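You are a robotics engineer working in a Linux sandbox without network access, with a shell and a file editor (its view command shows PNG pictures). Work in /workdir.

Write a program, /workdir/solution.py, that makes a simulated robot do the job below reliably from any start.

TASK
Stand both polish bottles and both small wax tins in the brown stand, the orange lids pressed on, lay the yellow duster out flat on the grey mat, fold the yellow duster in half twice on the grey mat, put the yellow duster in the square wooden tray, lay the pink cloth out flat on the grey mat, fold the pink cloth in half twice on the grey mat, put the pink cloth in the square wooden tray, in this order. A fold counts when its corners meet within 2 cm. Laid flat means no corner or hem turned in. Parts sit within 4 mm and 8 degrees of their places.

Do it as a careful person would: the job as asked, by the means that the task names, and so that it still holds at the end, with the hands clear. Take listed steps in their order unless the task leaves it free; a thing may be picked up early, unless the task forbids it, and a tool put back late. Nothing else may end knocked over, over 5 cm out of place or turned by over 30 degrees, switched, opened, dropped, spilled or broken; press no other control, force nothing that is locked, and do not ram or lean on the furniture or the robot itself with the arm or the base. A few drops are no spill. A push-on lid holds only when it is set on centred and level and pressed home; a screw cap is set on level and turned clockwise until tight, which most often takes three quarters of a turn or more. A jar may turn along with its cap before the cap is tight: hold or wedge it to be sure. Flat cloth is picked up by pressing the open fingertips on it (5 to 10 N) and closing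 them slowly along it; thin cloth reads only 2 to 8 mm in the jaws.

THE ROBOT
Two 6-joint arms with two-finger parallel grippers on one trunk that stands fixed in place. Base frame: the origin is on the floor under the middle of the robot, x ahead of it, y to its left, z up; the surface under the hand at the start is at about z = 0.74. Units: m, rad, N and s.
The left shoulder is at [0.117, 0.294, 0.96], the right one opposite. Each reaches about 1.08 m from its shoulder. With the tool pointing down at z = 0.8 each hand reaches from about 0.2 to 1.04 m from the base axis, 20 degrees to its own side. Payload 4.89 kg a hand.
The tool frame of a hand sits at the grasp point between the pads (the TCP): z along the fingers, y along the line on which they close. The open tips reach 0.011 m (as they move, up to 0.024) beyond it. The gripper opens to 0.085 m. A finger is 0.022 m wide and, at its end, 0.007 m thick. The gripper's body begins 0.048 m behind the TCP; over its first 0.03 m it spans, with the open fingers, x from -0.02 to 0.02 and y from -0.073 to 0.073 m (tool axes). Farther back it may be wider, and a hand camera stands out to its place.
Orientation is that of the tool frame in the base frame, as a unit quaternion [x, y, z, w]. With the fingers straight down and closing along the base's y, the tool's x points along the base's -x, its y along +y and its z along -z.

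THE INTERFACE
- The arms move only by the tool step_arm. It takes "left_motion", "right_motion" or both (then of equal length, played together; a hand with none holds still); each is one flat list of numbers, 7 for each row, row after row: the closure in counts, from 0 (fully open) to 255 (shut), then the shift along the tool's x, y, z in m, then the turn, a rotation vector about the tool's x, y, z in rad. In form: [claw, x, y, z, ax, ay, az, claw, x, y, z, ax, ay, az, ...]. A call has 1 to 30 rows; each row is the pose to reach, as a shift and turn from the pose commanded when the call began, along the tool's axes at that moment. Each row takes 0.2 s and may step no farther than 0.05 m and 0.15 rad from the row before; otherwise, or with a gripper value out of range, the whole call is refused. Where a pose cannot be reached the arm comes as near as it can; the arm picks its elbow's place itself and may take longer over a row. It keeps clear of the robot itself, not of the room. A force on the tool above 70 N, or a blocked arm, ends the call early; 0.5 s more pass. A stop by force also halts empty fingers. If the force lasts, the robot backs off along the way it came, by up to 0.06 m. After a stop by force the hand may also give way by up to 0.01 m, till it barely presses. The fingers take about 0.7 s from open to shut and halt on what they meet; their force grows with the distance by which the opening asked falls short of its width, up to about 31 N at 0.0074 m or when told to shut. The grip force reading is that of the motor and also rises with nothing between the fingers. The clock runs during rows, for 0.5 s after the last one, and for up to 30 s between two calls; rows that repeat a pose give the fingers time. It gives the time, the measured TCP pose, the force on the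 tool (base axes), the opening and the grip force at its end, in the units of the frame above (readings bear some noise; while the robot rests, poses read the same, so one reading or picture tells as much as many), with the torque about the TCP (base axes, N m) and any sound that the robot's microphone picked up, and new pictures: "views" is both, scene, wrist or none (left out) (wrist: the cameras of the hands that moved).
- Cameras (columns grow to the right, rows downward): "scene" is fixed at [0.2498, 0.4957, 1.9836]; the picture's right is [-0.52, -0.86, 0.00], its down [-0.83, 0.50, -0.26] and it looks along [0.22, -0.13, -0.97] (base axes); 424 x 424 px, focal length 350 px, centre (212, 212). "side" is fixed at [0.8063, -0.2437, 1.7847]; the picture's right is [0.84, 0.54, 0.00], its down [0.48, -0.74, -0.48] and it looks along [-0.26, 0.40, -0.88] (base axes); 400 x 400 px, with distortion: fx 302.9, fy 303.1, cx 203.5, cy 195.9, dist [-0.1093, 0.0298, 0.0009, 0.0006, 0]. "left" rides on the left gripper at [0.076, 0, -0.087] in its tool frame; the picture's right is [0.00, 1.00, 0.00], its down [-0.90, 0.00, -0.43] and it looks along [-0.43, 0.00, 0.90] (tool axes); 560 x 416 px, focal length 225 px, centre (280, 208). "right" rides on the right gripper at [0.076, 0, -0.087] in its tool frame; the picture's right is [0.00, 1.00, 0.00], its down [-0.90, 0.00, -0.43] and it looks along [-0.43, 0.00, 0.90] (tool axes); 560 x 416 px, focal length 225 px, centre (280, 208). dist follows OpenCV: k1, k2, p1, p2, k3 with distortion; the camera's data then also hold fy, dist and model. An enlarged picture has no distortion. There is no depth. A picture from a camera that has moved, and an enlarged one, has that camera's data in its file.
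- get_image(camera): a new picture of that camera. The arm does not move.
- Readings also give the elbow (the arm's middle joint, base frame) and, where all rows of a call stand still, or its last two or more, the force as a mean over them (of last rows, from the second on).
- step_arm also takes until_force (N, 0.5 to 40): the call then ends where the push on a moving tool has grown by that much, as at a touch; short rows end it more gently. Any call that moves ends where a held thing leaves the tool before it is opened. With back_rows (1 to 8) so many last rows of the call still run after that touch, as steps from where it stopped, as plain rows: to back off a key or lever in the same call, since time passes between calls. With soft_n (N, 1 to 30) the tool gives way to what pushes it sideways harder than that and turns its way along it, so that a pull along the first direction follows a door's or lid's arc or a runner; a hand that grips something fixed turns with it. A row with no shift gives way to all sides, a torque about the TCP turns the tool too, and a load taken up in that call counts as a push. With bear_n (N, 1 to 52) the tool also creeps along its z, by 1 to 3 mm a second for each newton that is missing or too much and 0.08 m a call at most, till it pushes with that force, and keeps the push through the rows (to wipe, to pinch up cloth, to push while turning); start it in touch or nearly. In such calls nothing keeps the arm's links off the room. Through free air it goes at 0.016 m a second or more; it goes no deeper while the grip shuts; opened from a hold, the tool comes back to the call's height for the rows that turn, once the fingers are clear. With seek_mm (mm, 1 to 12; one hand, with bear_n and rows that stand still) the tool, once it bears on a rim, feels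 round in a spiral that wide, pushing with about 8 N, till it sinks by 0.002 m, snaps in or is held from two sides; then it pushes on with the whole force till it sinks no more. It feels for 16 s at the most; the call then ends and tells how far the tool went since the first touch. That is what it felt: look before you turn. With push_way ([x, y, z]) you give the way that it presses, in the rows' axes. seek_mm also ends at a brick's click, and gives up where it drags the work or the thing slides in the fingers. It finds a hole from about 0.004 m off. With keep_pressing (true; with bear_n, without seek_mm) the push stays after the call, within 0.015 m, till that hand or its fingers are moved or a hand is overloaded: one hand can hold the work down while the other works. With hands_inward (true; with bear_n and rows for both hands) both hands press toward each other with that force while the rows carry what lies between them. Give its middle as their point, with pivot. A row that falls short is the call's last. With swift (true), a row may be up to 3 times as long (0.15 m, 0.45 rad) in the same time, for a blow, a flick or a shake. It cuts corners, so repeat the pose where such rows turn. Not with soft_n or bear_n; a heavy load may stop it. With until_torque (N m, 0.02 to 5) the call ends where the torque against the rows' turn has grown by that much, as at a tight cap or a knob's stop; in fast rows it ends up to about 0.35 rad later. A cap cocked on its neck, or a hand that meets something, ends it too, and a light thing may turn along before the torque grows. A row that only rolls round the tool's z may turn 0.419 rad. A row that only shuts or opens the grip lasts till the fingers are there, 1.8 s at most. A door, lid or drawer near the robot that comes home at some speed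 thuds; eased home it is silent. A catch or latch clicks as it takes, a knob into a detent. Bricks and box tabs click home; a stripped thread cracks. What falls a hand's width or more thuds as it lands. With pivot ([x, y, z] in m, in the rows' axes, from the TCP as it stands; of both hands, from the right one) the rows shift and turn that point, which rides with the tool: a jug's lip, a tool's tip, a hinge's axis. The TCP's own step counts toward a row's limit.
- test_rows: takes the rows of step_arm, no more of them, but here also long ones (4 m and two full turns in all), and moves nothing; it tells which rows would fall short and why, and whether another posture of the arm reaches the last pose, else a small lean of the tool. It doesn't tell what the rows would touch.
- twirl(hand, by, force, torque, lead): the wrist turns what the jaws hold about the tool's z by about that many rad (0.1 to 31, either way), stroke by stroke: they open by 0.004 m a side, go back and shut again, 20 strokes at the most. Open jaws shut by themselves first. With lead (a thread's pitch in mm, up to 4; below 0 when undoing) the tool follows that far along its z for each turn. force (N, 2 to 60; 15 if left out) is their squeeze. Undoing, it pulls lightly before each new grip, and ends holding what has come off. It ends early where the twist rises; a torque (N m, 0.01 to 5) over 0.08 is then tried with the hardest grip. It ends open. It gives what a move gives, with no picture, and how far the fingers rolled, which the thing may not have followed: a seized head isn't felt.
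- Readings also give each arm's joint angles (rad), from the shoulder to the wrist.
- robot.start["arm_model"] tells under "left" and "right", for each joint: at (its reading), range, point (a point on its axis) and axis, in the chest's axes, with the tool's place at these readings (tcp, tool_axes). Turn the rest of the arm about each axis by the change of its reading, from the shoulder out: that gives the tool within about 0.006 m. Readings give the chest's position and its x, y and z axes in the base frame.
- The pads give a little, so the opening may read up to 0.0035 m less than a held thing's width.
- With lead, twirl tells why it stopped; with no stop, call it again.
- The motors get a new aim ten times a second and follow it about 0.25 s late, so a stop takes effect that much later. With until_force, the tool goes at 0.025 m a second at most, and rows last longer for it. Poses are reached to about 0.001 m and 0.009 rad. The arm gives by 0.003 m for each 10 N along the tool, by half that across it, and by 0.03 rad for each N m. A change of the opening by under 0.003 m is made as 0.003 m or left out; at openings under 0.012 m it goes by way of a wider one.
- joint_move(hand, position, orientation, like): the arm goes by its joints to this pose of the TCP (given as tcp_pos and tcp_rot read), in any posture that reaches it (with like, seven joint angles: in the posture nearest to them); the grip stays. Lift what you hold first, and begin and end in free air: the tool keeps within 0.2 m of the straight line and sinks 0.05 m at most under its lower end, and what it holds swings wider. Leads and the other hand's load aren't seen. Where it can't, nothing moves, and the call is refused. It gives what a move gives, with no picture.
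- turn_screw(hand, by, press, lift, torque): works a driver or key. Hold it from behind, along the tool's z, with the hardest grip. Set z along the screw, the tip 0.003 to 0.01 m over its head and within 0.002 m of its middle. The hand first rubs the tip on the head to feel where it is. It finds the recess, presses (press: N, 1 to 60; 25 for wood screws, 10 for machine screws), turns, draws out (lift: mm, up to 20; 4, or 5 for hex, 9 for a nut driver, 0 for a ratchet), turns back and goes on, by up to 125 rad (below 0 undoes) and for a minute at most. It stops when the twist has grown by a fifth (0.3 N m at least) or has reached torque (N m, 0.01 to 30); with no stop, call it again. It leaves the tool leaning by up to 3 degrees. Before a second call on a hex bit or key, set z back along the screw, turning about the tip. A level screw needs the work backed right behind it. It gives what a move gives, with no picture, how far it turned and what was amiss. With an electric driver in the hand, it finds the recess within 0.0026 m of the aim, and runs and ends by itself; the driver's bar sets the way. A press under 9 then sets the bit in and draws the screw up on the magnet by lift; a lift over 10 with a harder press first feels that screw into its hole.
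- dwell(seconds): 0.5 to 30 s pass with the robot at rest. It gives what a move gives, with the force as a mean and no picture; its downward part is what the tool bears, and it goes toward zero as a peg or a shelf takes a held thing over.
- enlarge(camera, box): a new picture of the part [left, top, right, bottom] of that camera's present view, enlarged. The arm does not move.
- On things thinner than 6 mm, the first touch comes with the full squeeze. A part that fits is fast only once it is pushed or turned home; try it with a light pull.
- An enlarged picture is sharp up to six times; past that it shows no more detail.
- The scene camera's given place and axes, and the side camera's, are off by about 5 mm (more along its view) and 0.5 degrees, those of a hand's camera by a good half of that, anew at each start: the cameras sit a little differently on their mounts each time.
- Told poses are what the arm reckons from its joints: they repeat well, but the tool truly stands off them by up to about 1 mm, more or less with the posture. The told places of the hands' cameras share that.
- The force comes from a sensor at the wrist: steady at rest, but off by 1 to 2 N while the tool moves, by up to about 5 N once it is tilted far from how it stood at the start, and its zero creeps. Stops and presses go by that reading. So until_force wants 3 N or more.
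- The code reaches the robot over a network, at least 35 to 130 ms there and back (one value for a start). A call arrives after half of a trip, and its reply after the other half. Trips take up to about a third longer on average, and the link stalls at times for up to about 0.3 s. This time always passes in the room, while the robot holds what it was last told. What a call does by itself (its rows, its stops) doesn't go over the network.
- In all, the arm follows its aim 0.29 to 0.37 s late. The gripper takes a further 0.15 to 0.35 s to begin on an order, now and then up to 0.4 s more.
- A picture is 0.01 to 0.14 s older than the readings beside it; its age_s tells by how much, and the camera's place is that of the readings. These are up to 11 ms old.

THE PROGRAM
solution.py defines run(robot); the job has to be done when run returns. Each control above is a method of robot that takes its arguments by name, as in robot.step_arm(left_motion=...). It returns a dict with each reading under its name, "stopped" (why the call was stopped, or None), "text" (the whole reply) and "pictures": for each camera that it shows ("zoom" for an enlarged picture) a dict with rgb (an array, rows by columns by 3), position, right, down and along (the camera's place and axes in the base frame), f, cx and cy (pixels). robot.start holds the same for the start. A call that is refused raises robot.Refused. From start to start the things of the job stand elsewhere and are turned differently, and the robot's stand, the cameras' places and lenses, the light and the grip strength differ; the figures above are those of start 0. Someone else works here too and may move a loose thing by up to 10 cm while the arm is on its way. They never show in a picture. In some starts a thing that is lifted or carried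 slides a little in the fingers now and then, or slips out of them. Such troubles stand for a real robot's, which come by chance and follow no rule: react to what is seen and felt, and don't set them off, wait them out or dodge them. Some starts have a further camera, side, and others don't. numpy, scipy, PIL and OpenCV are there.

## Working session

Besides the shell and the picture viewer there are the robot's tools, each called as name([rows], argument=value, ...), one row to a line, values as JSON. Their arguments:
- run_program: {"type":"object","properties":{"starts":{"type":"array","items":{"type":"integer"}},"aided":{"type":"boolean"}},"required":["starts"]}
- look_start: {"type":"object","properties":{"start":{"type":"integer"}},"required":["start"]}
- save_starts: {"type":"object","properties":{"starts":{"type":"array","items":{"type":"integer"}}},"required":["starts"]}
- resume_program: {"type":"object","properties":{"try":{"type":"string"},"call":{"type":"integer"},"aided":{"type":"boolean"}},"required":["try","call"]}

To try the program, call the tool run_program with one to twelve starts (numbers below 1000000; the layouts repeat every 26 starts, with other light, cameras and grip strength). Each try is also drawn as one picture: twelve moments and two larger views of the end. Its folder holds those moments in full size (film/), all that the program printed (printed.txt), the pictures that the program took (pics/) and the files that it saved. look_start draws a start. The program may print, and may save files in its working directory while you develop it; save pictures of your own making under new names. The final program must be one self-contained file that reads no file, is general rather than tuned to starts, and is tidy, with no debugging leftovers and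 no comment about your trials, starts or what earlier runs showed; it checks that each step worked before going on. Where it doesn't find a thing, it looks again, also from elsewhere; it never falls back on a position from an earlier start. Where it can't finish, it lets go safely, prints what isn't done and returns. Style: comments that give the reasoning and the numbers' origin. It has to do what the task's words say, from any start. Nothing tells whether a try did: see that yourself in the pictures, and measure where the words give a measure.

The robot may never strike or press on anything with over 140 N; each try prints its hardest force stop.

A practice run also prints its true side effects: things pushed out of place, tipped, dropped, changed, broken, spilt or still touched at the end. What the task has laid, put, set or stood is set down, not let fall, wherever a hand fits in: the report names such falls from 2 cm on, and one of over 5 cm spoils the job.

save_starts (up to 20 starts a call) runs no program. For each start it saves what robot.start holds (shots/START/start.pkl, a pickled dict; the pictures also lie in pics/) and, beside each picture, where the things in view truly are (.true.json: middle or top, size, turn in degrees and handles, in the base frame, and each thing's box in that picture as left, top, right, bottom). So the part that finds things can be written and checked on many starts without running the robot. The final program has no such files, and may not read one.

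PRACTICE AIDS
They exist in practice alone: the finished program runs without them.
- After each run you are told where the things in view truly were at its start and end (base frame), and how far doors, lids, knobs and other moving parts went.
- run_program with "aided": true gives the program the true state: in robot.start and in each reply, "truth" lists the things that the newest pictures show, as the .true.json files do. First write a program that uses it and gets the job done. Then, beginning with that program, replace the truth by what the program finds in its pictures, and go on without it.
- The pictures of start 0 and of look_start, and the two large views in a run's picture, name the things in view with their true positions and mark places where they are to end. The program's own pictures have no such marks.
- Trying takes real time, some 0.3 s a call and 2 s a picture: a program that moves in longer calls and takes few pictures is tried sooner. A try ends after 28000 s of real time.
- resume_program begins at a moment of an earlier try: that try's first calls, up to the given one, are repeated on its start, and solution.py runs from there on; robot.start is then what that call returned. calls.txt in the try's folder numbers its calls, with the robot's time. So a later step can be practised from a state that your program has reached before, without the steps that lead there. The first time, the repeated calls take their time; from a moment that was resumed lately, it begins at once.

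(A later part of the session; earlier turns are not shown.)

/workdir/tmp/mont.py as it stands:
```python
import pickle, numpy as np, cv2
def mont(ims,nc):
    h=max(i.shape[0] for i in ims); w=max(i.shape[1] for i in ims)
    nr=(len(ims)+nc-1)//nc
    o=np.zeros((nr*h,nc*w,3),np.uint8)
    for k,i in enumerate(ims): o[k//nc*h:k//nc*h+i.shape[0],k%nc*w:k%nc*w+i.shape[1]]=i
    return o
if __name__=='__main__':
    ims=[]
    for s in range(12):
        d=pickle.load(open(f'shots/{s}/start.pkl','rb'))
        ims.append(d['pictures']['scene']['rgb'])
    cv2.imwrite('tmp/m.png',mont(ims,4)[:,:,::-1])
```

View /workdir/tmp/m.png

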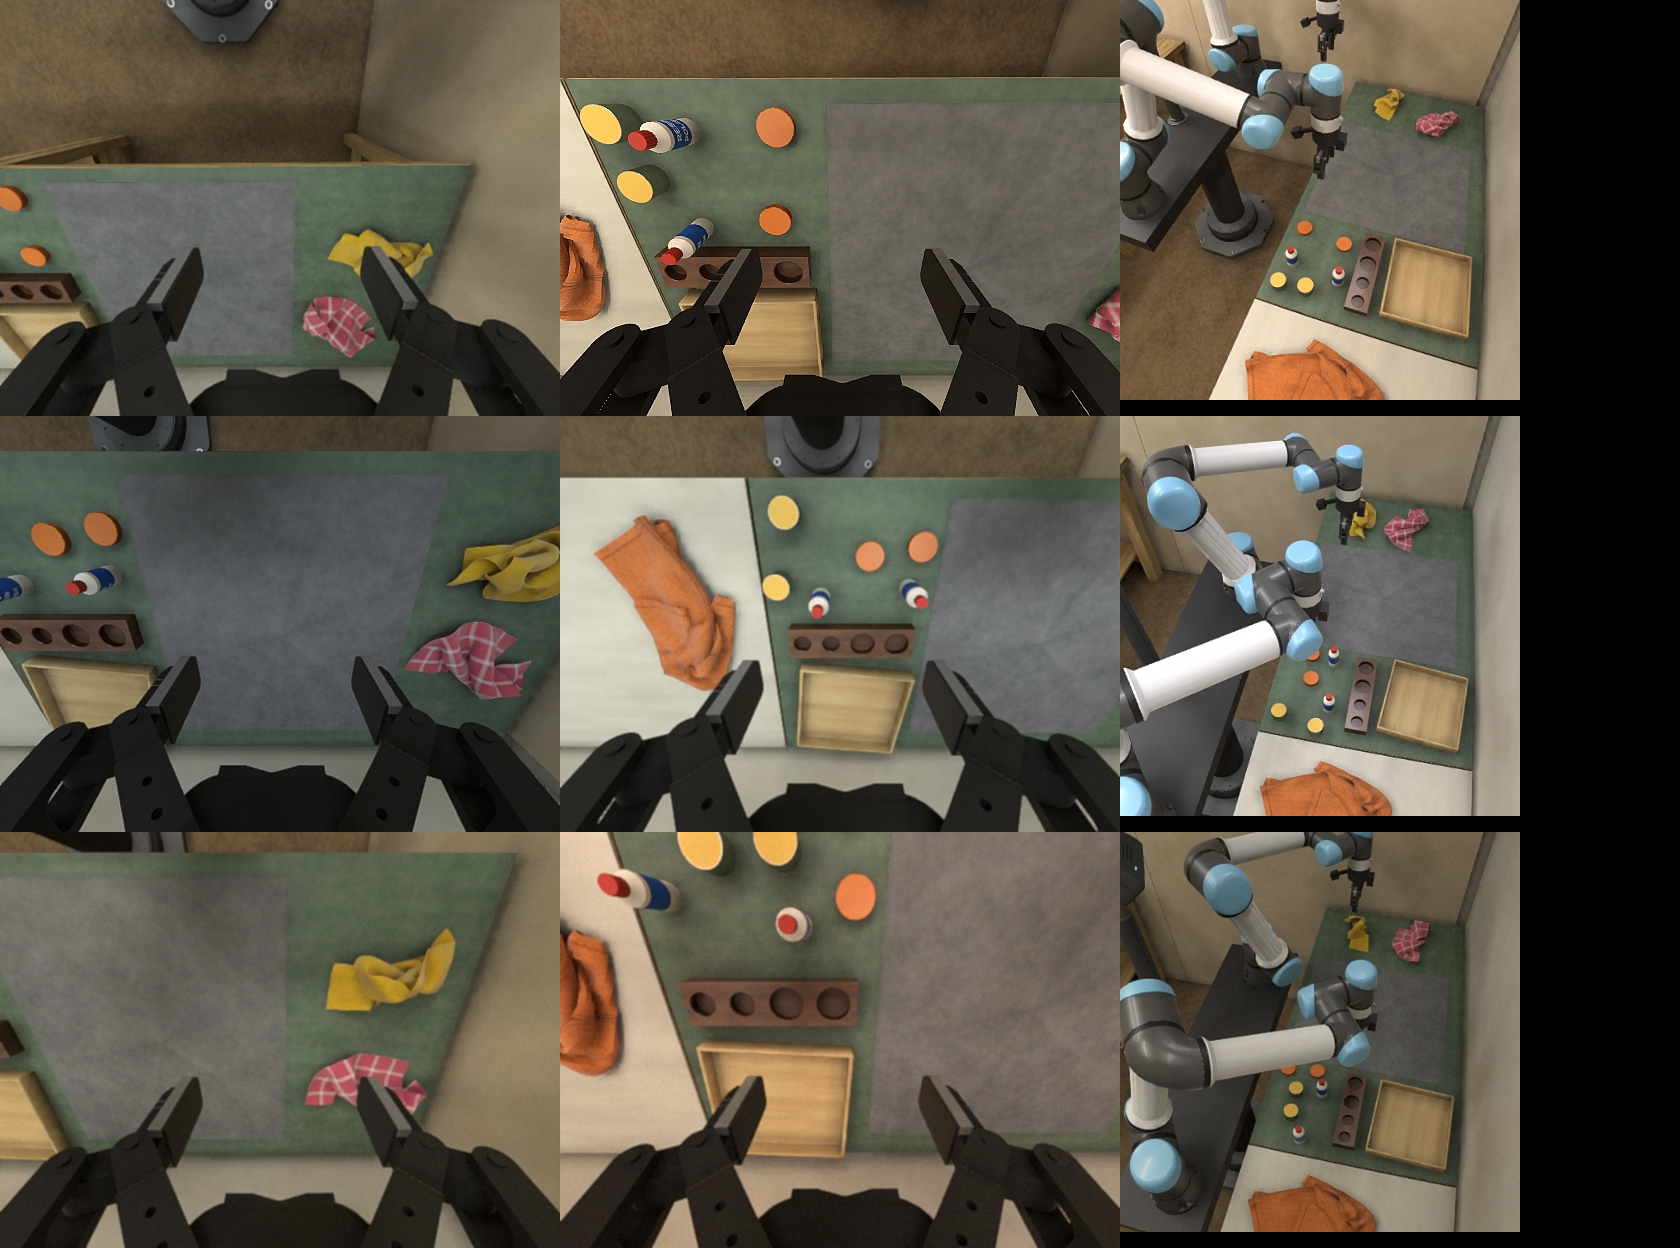

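```bash
mkdir -p /workdir/src /workdir/exp && cd /workdir && cat > exp/base.py <<'E'
import time, pickle
import numpy as np, cv2
from scipy.spatial.transform import Rotation as Rot
np.set_printoptions(precision=4, suppress=True, linewidth=150)
DOWN = np.array([[-1.,0,0],[0,1,0],[0,0,-1]])
def rz(a): return Rot.from_rotvec([0,0,a]).as_matrix()
def pose_R(yaw=0., tilt=0., toward=0.):
    """fingers down, turned by yaw, then leaned so that they point toward azimuth"""
    ax=np.array([np.sin(toward),-np.cos(toward),0])
    return Rot.from_rotvec(ax*tilt).as_matrix()@rz(yaw)@DOWN
def claw_of(gap): return float(np.clip(255*(1-gap/0.085),0,255))
class B:
    def __init__(s, robot):
        s.r=robot; s.last=robot.start; s.claw={'left':0.,'right':0.}; s.n=0
        for h in s.claw:
            if robot.start[h+'_finger_gap']<0.012: s.claw[h]=255.
            else: s.claw[h]=claw_of(robot.start[h+'_finger_gap'])
    def pos(s,h): return np.array(s.last[h+'_tcp_pos'])
    def R(s,h): return Rot.from_quat(s.last[h+'_tcp_rot']).as_matrix()
    def F(s,h): return np.array(s.last[h+'_wrist_force'])
    def gap(s,h): return s.last[h+'_finger_gap']
    def call(s,**k):
        t=time.time()
        s.last=s.r.step_arm(**k)
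        if s.last['stopped']: print('  stopped:',s.last['stopped'])
        return s.last
    def rows(s,h,poses):
        p0,R0=s.pos(h),s.R(h); out=[]
        for p,R,c in poses:
            out+= [float(c)]+list(R0.T@(p-p0))+list(Rot.from_matrix(R0.T@R).as_rotvec())
        return [float(x) for x in out]
    def path(s,step=0.04,rstep=0.13,n=None,**hands):
        """hands: h=[(p,R,claw)...] same count"""
        kw={k:hands.pop(k) for k in list(hands) if k not in('left','right')}
        cur={h:(s.pos(h),s.R(h),s.claw[h]) for h in hands}
        seq={h:[] for h in hands}
        for i in range(len(next(iter(hands.values())))):
            tg={}
            m=n or 1
            for h in hands:
                w=list(hands[h][i])+[None]*3
                tg[h]=tuple(cur[h][j] if w[j] is None else (np.array(w[j],float) if j<2 else w[j]) for j in range(3))
                m=max(m,int(np.ceil(np.linalg.norm(tg[h][0]-cur[h][0])/step)),int(np.ceil(Rot.from_matrix(cur[h][1].T@tg[h][1]).magnitude()/rstep)))
            for h in hands:
                rv=Rot.from_matrix(cur[h][1].T@tg[h][1]).as_rotvec()
                for k in range(1,m+1):
                    f=k/m
                    seq[h].append((cur[h][0]+f*(tg[h][0]-cur[h][0]),cur[h][1]@Rot.from_rotvec(rv*f).as_matrix(),cur[h][2]+f*(tg[h][2]-cur[h][2])))
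                cur[h]=tg[h]
        N=len(next(iter(seq.values())))
        for a in range(0,N,30):
            s.call(**{h+'_motion':s.rows(h,seq[h][a:a+30]) for h in hands},**kw)
            for h in hands: s.claw[h]=seq[h][a:a+30][-1][2]
            if s.last['stopped']: break
        return s.last
    def go(s,h,p=None,R=None,c=None,**k): return s.path(**{h:[(p,R,c)]},**k)
    def show(s,h,tag=''):
        print(tag,h,'t',s.last['time'],'p',s.pos(h),'F',s.F(h),'gap',s.gap(h),'gf',s.last[h+'_grip_force'])
    def pic(s,cam):
        r=s.r.get_image(camera=cam); s.lastpic=r
        return r['pictures'][cam]
    def truth(s,name,r=None):
        r=r or s.lastpic
        t=r['truth']; t=t['things'] if isinstance(t,dict) else t
        return [x for x in t if x['name']==name]
E
cat > exp/e1.py <<'E'
def run(robot):
    b=B(robot); T=time.time()
    print(type(robot.start['truth']), [x for x in dir(robot) if x[0]!='_'])
    y=b.truth('yellow duster',robot.start)[0]; print(y)
    c=np.array(y['centre'])
    b.go('left',[c[0]+0.03,c[1],0.9],pose_R()); b.show('left'); print(time.time()-T)
    print(b.last['text'])
    b.pic('left'); print(time.time()-T); print(b.lastpic.keys()); print(b.lastpic['text'])
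    z=robot.enlarge(camera='left',box=[180,80,380,280]); print(z['pictures']['zoom']['rgb'].shape, {k:v for k,v in z['pictures']['zoom'].items() if k!='rgb'}); print(time.time()-T)
    b.go('left',[c[0],c[1],0.82],pose_R(),60)
    b.go('left',[c[0],c[1],0.745],until_force=6); b.show('left','touch'); print(b.last['text']); print(time.time()-T)
    b.go('left',c=255,n=8,bear_n=6); b.show('left','pinch'); print(b.last['text']); print(time.time()-T)
    b.go('left',[c[0],c[1],1.1]); b.show('left','lift'); print(time.time()-T)
    b.pic('left'); b.pic('side'); print(b.truth('yellow duster'))
    b.go('left',[0.55,0.45,1.1]); b.show('left','lift'); print(time.time()-T)
    b.pic('right'); b.pic('side'); print(b.truth('yellow duster'))
    z=robot.enlarge(camera='side',box=[150,50,290,190]); print(z['pictures']['zoom']['rgb'].shape)
    robot.dwell(seconds=10); print(time.time()-T)
    b.path(left=[([0.6,0.55,0.95],),([0.55,0.3,0.78],)]); b.go('left',c=0);  b.go('left',[0.55,0.4,1.0]); print(time.time()-T)
    b.pic('left'); print(b.truth('yellow duster'))
E
cat exp/base.py exp/e1.py > solution.py
```

```text
(no output)
```

run_program(starts=[0], aided=true)

```text
start 0: the program ran to its end; ended at 35 s after 18 calls; force stops 0; side effects: none; picture: runs/004_start0/film.png
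truly, at the start (base frame, m): small wax tin middle [0.389, 0.098, 0.758], turned -119.0 degrees; polish bottle middle [0.403, 0.02, 0.783], turned -70.0 degrees; small wax tin middle [0.46, -0.109, 0.758], turned 14.0 degrees; polish bottle middle [0.405, -0.044, 0.783], turned 100.0 degrees; orange tin lid middle [0.504, -0.019, 0.747], turned 24.0 degrees; orange tin lid middle [0.488, 0.121, 0.747], turned 47.0 degrees; yellow duster middle [0.484, 0.774, 0.757], its own corners [[0.518, 0.657, 0.745], [0.52, 0.746, 0.741], [0.417, 0.857, 0.769], [0.557, 0.741, 0.741]], 23% lying open; grey mat top [0.605, 0.405, 0.742], turned -90.0 degrees; cloth tray top [0.791, -0.004, 0.747], turned -91.0 degrees; pink cloth middle [0.738, 0.828, 0.761], its own corners [[0.747, 0.925, 0.741], [0.729, 0.854, 0.741], [0.682, 0.793, 0.783], [0.725, 0.887, 0.741]], 23% lying open; brown polish stand middle [0.59, -0.006, 0.755], turned -90.0 degrees; square wooden tray middle [0.791, -0.004, 0.757], turned -91.0 degrees
truly, at the end (base frame, m): small wax tin middle [0.389, 0.098, 0.758], turned -119.0 degrees; polish bottle middle [0.403, 0.02, 0.783], turned -70.0 degrees; small wax tin middle [0.46, -0.109, 0.758], turned 14.0 degrees; polish bottle middle [0.405, -0.044, 0.783], turned 100.0 degrees; orange tin lid middle [0.504, -0.019, 0.747], turned 24.0 degrees; orange tin lid middle [0.488, 0.121, 0.747], turned 47.0 degrees; yellow duster middle [0.556, 0.315, 0.757], its own corners [[0.608, 0.284, 0.743], [0.642, 0.351, 0.749], [0.481, 0.364, 0.752], [0.624, 0.246, 0.743]], 21% lying open; grey mat top [0.605, 0.405, 0.742], turned -90.0 degrees; cloth tray top [0.791, -0.004, 0.747], turned -91.0 degrees; pink cloth middle [0.738, 0.828, 0.761], its own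 corners [[0.747, 0.925, 0.741], [0.729, 0.854, 0.741], [0.682, 0.793, 0.783], [0.725, 0.887, 0.741]], 23% lying open; brown polish stand middle [0.59, -0.006, 0.755], turned -90.0 degrees; square wooden tray middle [0.791, -0.004, 0.757], turned -91.0 degrees
8]
left joints allow a turn about the tool's z of: [2.094, -3.84]
chest position: [0.0, -0.0001, 0.9599]
chest axes: [[1.0, 0.0, 0.0001], [0.0, 1.0, 0.0001], [-0.0001, -0.0001, 1.0]]
stopped in row 2 (left hand): the force on the tool changed by as much as was asked; the commanded pose now lies on the row's line, as far along as the tool got
19.02033543586731
pinch left t 11.7 p [0.4842 0.7746 0.773 ] F [-1.5  1.9  7.2] gap 0.0084 gf 25.9
time: 11.7
left_tcp_pos: [0.4842, 0.7746, 0.773]
left_tcp_rot: [-0.001, 1.0, 0.005, 0.001]
left_wrist_force: [-1.5, 1.9, 7.2]
left_mean force: [-0.32, 1.31, 8.46]
left_ft_torque: [0.09, -0.07, 0.06]
left_finger_gap: 0.0084
left_grip_force: 25.9
left_joint angles: [-0.939, 0.504, 0.0, 2.012, 2.525, 1.576, -0.937]
left_elbow: [0.187, 0.5819, 1.332]
right_tcp_pos: [0.4666, 0.0823, 1.0326]
right_tcp_rot: [0.0, 1.0, 0.0, 0.0]
right_wrist_force: [0.2, -0.6, 0.1]
right_mean force: [0.07, -0.47, -0.3]
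right_ft_torque: [0.09, 0.04, 0.01]
right_finger_gap: 0.0851
right_grip_force: 0.1
right_joint angles: [0.681, 0.36, 0.0, 1.426, 1.785, 1.571, 0.681]
right_elbow: [0.1719, -0.321, 1.358]
left joints allow a turn about the tool's z of: [2.094, -3.84]
chest position: [0.0, -0.0001, 0.9599]
chest axes: [[1.0, 0.0, 0.0001], [0.0, 1.0, 0.0002], [-0.0001, -0.0002, 1.0]]
46.61672925949097
lift left t 14.2 p [0.4838 0.7751 1.097 ] F [-0.1  0.4  0.1] gap 0.0073 gf 24.0
63.09698963165283
[{'name': 'yellow duster', 'centre': [0.484, 0.773, 1.045], 'corners': [[0.409, 0.799, 1.035], [0.488, 0.701, 0.986], [0.553, 0.776, 1.056], [0.481, 0.841, 1.018]], 'top_z': 1.101, 'own_corners': [[0.488, 0.701, 0.986], [0.542, 0.752, 0.967], [0.409, 0.799, 1.035], [0.55, 0.749, 1.022]], 'lies_open': 0.14}]
lift left t 16.7 p [0.5504 0.4499 1.0999] F [-0.3  0.5  0.4] gap 0.0073 gf 23.5
76.61753988265991
[{'name': 'yellow duster', 'centre': [0.551, 0.448, 1.048], 'corners': [[0.476, 0.474, 1.038], [0.553, 0.378, 0.987], [0.62, 0.451, 1.058], [0.548, 0.515, 1.02]], 'top_z': 1.104, 'own_corners': [[0.553, 0.378, 0.987], [0.609, 0.429, 0.969], [0.476, 0.474, 1.038], [0.617, 0.424, 1.024]], 'lies_open': 0.14}]
(400, 400, 3)
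104.74412035942078
134.46584367752075
[{'name': 'yellow duster', 'centre': [0.556, 0.315, 0.757], 'corners': [[0.491, 0.241, 0.76], [0.624, 0.246, 0.743], [0.642, 0.351, 0.749], [0.513, 0.395, 0.749]], 'top_z': 0.79, 'own_corners': [[0.608, 0.284, 0.743], [0.642, 0.351, 0.749], [0.481, 0.364, 0.752], [0.624, 0.246, 0.743]], 'lies_open': 0.21}]
```

```bash
cd /workdir && ls -R runs/004_start0 | head -50; cat runs/004_start0/calls.txt | cut -c1-200; head -c 3500 runs/004_start0/printed.txt | cut -c1-300 | grep -v '^right\|^chest'
```

```text
runs/004_start0:
calls.txt
film
film.png
pics
printed.txt
solution.py

runs/004_start0/film:
00_0s.png
01_0s.png
02_7s.png
03_7s.png
04_14s.png
05_14s.png
06_27s.png
07_27s.png
08_33s.png
09_33s.png
10_35s.png
11_35s.png

runs/004_start0/pics:
000_left.json
000_left.png
000_right.json
000_right.png
000_scene.json
000_scene.png
000_side.json
000_side.png
002_left.json
002_left.png
003_zoom.json
003_zoom.png
010_left.json
010_left.png
011_side.json
011_side.png
013_right.json
013_right.png
014_side.json
014_side.png
015_zoom.json
015_zoom.png
022_left.json
022_left.png
1 2.6 s step_arm
2 2.7 s get_image
3 2.7 s enlarge
4 4.0 s step_arm
5 7.2 s step_arm
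6 11.7 s step_arm
7 14.2 s step_arm
8 14.2 s get_image
9 14.3 s get_image
10 16.7 s step_arm
11 16.8 s get_image
12 16.8 s get_image
13 16.9 s enlarge
14 27.4 s dwell
15 30.6 s step_arm
16 32.6 s step_arm
17 34.7 s step_arm
18 34.7 s get_image
<class 'list'> ['Refused', 'start']
{'name': 'yellow duster', 'centre': [0.484, 0.774, 0.757], 'corners': [[0.452, 0.685, 0.741], [0.518, 0.657, 0.745], [0.524, 0.866, 0.754], [0.417, 0.857, 0.769]], 'top_z': 0.798, 'own_corners': [[0.518, 0.657, 0.745], [0.52, 0.746, 0.741], [0.417, 0.857, 0.769], [0.557, 0.741, 0.741]], 'lies_open':
 left t 2.6 p [0.514  0.7742 0.9004] F [-0.6 -0.9  0.8] gap 0.0851 gf 0.1
2.8758392333984375
time: 2.6
left_tcp_pos: [0.514, 0.7742, 0.9004]
left_tcp_rot: [0.0, 1.0, -0.002, -0.001]
left_wrist_force: [-0.6, -0.9, 0.8]
left_ft_torque: [0.11, -0.09, 0.0]
left_finger_gap: 0.0851
left_grip_force: 0.1
left_joint angles: [-0.897, 0.328, 0.0, 1.84, 2.162, 1.571, -0.897]
left_elbow: [0.151, 0.5229, 1.362]
left joints allow a turn about the tool's z of: [2.094, -3.84]
3.7443740367889404
dict_keys(['stopped', 'text', 'taken', 'truth', 'pictures'])
taken
(416, 560, 3) {'position': array([0.438 , 0.7747, 0.9862]), 'right': array([ 0.0019,  1.    , -0.0026]), 'down': array([ 0.9037, -0.0006,  0.4283]), 'along': array([ 0.4283, -0.0031, -0.9037]), 'f': 468.5, 'cx': 280.0, 'cy': 266.2, 'age_s': 0.028}
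4.456743001937866
  stopped: stopped in row 2 (left hand): the force on the tool changed by as much as was asked; the commanded pose now lies on the row's line, as far along as the tool got
touch left t 7.2 p [0.4848 0.7744 0.7652] F [0.3 0.1 2.4] gap 0.0655 gf 0.2
time: 7.2
left_tcp_pos: [0.4848, 0.7744, 0.7652]
left_tcp_rot: [0.0, 1.0, 0.002, 0.002]
left_wrist_force: [0.3, 0.1, 2.4]
left_ft_torque: [0.01, 0.0, 0.01]
left_finger_gap: 0.0655
left_grip_force: 0.2
left_joint angles: [-0.941, 0.522, 0.0, 2.012, 2.539, 1.571, -0.941]
left_elbow: [0.1909, 0.5869, 1.328]
left joints allow a turn about the tool's z of: [2.094, -3.84]
stopped in row 2 (left hand): the force on the tool changed by as much as was asked; the commanded pose now lies on the row's line, as far along as the tool got
19.02033543586731
pinch left t 11.7 p [0.4842 0.7746 0.773 ] F [-1.5  1.9  7.2] gap 0.0084 gf 25.9
time: 11.7
left_tcp_pos: [0.4842, 0.7746, 0.773]
left_tcp_rot: [-0.001, 1.0, 0.005, 0.001]
left_wrist_force: [-1.5, 1.9, 7.2]
left_mean force: [-0.32, 1.31, 8.46]
left_ft_torque: [0.09, -0.07, 0.06]
left_finger_gap: 0.0084
left_grip_force: 25.9
left_joint angles: [-0.939, 0.504, 0.0, 2.012, 2.525, 1.576, -0.937]
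left_elbow: [0.187, 0.5819, 1.332]
```

View /workdir/runs/004_start0/film.png

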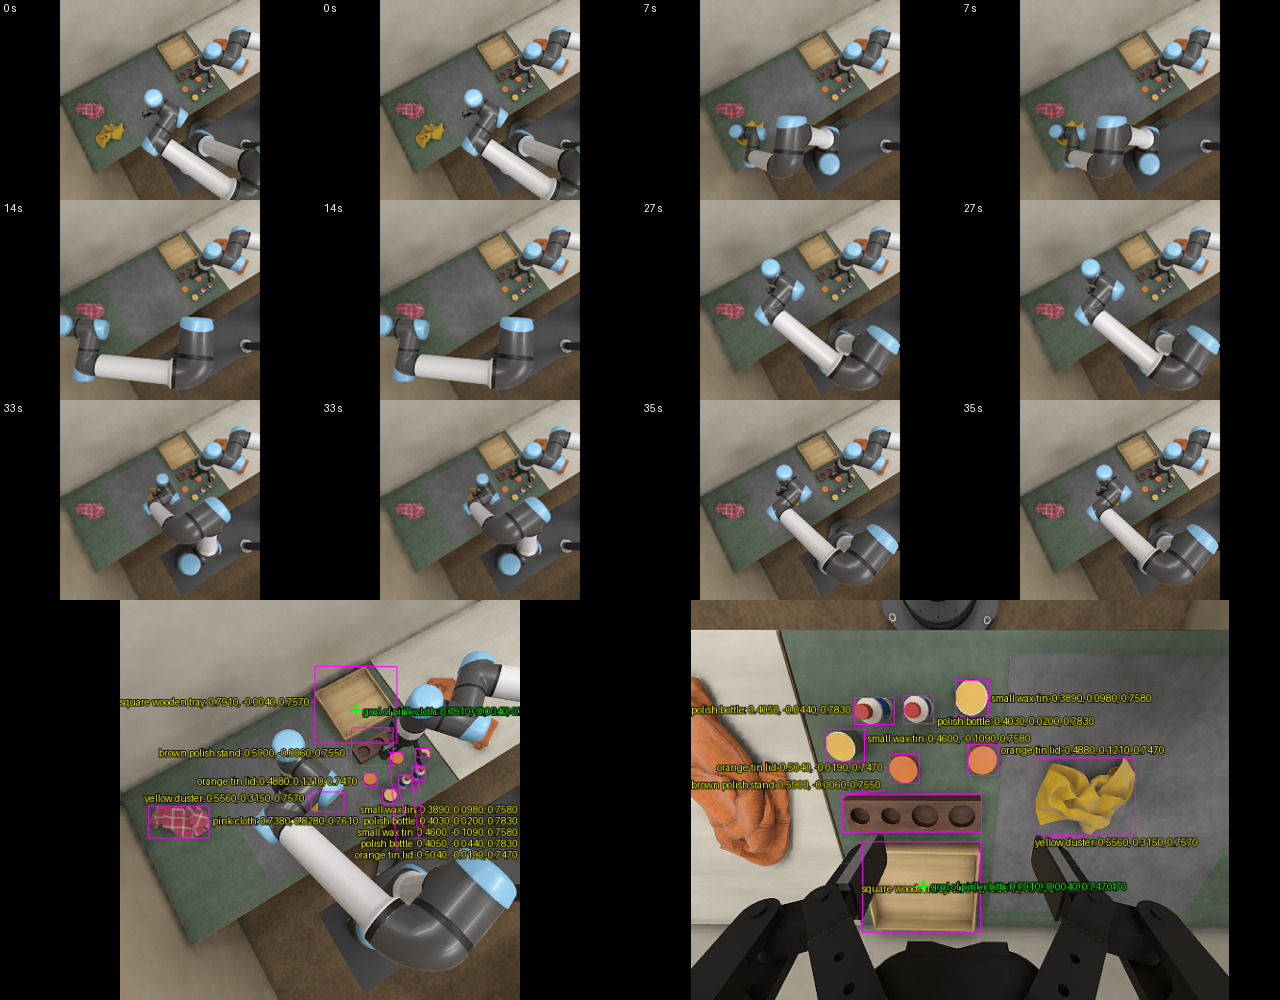

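```bash
cd /workdir && cat > tmp/mv.py <<'E'
#!/usr/bin/env python3
"""montage: mv.py ncols scale files..."""
import sys, cv2, numpy as np, os
sys.path.insert(0,os.path.dirname(__file__))
from mont import mont
nc=int(sys.argv[1]); sc=float(sys.argv[2]); ims=[]
for f in sys.argv[3:]:
    im=cv2.imread(f)
    im=cv2.resize(im,None,fx=sc,fy=sc,interpolation=cv2.INTER_AREA if sc<1 else cv2.INTER_CUBIC)
    cv2.putText(im,os.path.basename(f)[:-4],(3,12),0,0.42,(255,255,255),1)
    ims.append(im)
cv2.imwrite('/workdir/tmp/m.png',mont(ims,nc))
E
cd runs/004_start0/pics; python3 /workdir/tmp/mv.py 3 1 002_left.png 003_zoom.png 010_left.png 013_right.png 015_zoom.png 022_left.png
```

```text
(no output)
```

View /workdir/tmp/m.png

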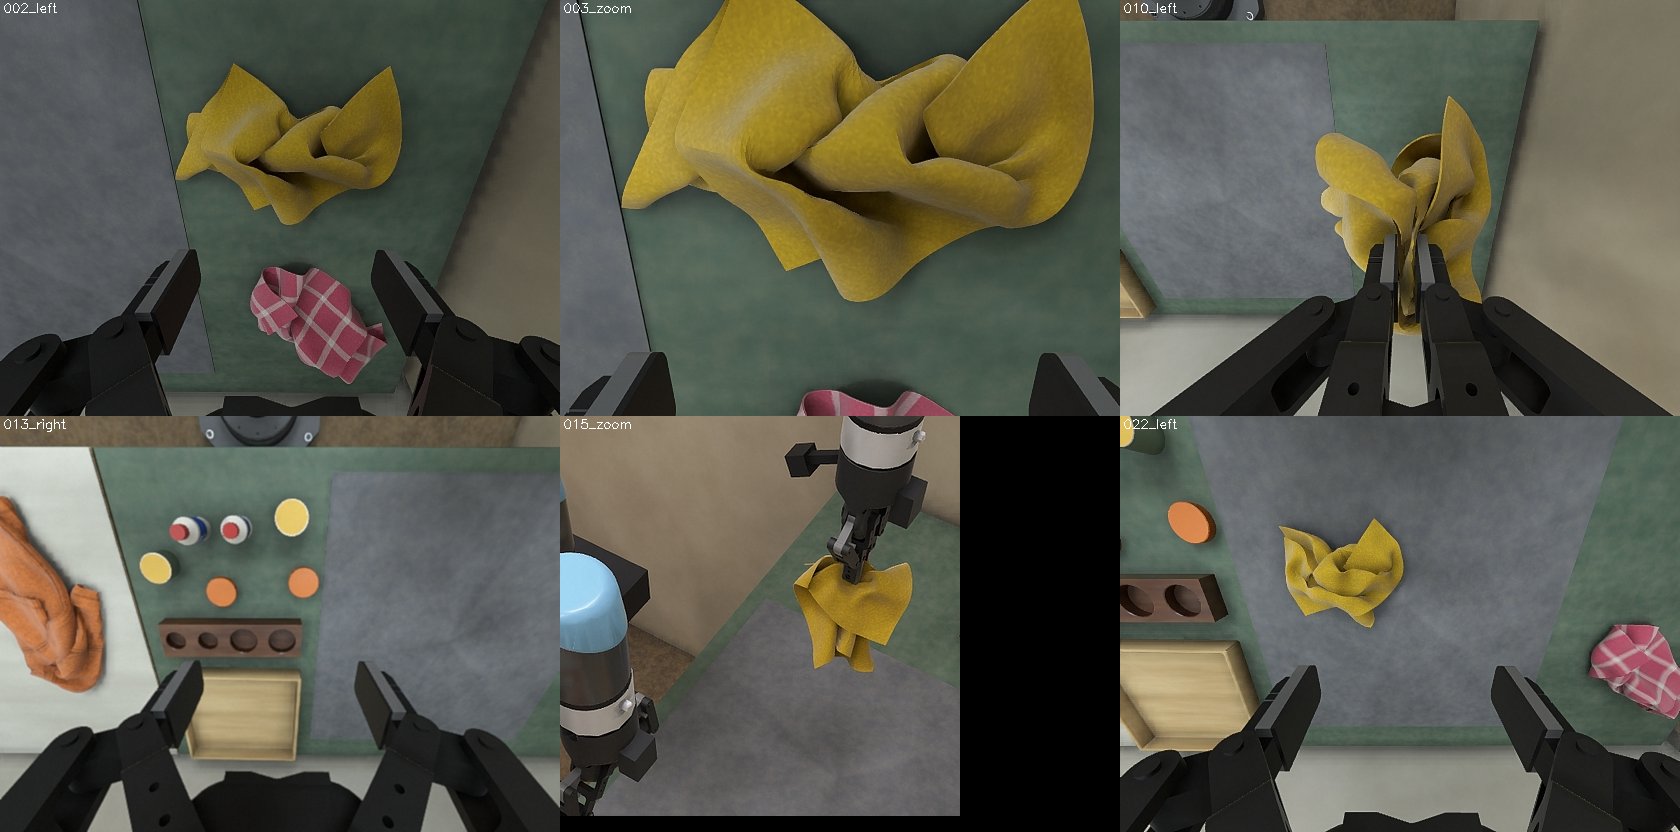

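```bash
cd /workdir && which gcc cc g++ clang tcc; cat >> exp/base.py <<'E'
SG={'left':1,'right':-1}
def unit(v): v=np.array(v,float); return v/np.linalg.norm(v)
def ik(h,p,R):
    s=SG[h]; w=np.array(p)-0.2422*R[:,2]-np.array([0.06,0.42*s,0.96])
    d=np.hypot(w[0],w[1]); psi=np.arctan2(w[1],w[0])+s*np.arcsin(min(1,0.134/d))
    n=np.array([-np.sin(psi),np.cos(psi),0]); a=unit(np.cross(R[:,2],n))
    w5=w-0.0997*a+s*0.134*n
    roll=np.arctan2(np.cross(-a,R[:,0])@R[:,2],-a@R[:,0])
    return np.linalg.norm(w5)/0.817, roll, psi
def azim(h,p): return np.arctan2(p[1]-0.42*SG[h],p[0]-0.06)
def wrap(a): return (a+np.pi)%(2*np.pi)-np.pi
def yaw_for(h,p,close_dir):
    """tool yaw whose closing line is along close_dir, nearest neutral"""
    y=np.arctan2(close_dir[1],close_dir[0])-np.pi/2; az=azim(h,p)
    return az+(y-az+np.pi/2)%np.pi-np.pi/2
def look_R(cam_dir, up=(0,0,1)):
    """tool orientation so the camera looks along cam_dir, camera on top"""
    a=unit(cam_dir); x=unit(np.array(up)-a*(a@up)); 
    zt=0.9031*a+0.4294*x; xt=0.9031*x-0.4294*a
    return np.column_stack([xt,np.cross(zt,xt),zt])
def pinch(b,h,p,close_dir,gap=0.05,force=6,ztab=0.742,R=None):
    R=pose_R(yaw_for(h,p,close_dir)) if R is None else R
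    c=claw_of(gap)
    b.path(**{h:[([p[0],p[1],0.84],R,c),([p[0],p[1],ztab+0.033],)]})
    b.go(h,[p[0],p[1],ztab],until_force=4); b.show(h,'touch')
    b.go(h,c=255,n=6,bear_n=force); b.show(h,'pinch')
E
cat > exp/e2.py <<'E'
def run(robot):
    b=B(robot); T=time.time(); print(time.strftime('%X'))
    name='yellow duster' if int(round(robot.start['left_tcp_pos'][0]*1e4))%2 else 'pink cloth'
    y=b.truth(name,robot.start)[0]; m=np.array(b.truth('grey mat',robot.start)[0]['top'])
    c=np.array(y['centre']); oc=np.array(y['own_corners'])
    k=np.argmax(np.linalg.norm((oc-c)[:,:2],axis=1)); u=unit((oc[k]-c)[:2])
    b.go('left',[c[0]+0.03,c[1],0.92],pose_R()); b.pic('left'); print(name,oc,k)
    p=oc[k][:2]-0.025*u
    pinch(b,'left',p,[-u[1],u[0]],ztab=0.74); b.pic('left')
    H=np.array([m[0],m[1]-0.05,1.25])
    cam=np.array([H[0]-0.1,H[1]-0.4,1.1])
    R=look_R(H-[0,0,0.2]-cam); 
    b.path(left=[([p[0],p[1],1.15],),(H,)],right=[(b.pos('right')+[0,-0.05,0.1],),(cam-R@[0.076,0,-0.087],R)]); b.show('left'); b.show('right'); print(ik('right',b.pos('right'),b.R('right')),b.last['right_joint angles'])
    b.pic('right'); b.pic('left'); print(b.truth(name))
    b.go('left',R=rz(-np.pi/2)@b.R('left'),rstep=0.149); b.pic('right'); print(b.truth(name))
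    b.path(left=[([m[0],m[1]-0.2,1.15],),([m[0],m[1]+0.2,0.80],),([m[0],m[1]+0.25,0.775],),(None,None,100),([m[0],m[1]+0.25,0.9],),([m[0]+0.05,m[1]+0.05,1.0],pose_R())])
    b.pic('left'); print(b.truth(name)); print(time.time()-T, b.last['time'],time.strftime('%X'))
E
cat exp/base.py exp/e2.py > solution.py
```

```text
which: no gcc in (/usr/local/sbin:/usr/local/bin:/usr/sbin:/usr/bin:/sbin:/bin)
which: no cc in (/usr/local/sbin:/usr/local/bin:/usr/sbin:/usr/bin:/sbin:/bin)
which: no g++ in (/usr/local/sbin:/usr/local/bin:/usr/sbin:/usr/bin:/sbin:/bin)
which: no clang in (/usr/local/sbin:/usr/local/bin:/usr/sbin:/usr/bin:/sbin:/bin)
which: no tcc in (/usr/local/sbin:/usr/local/bin:/usr/sbin:/usr/bin:/sbin:/bin)
```

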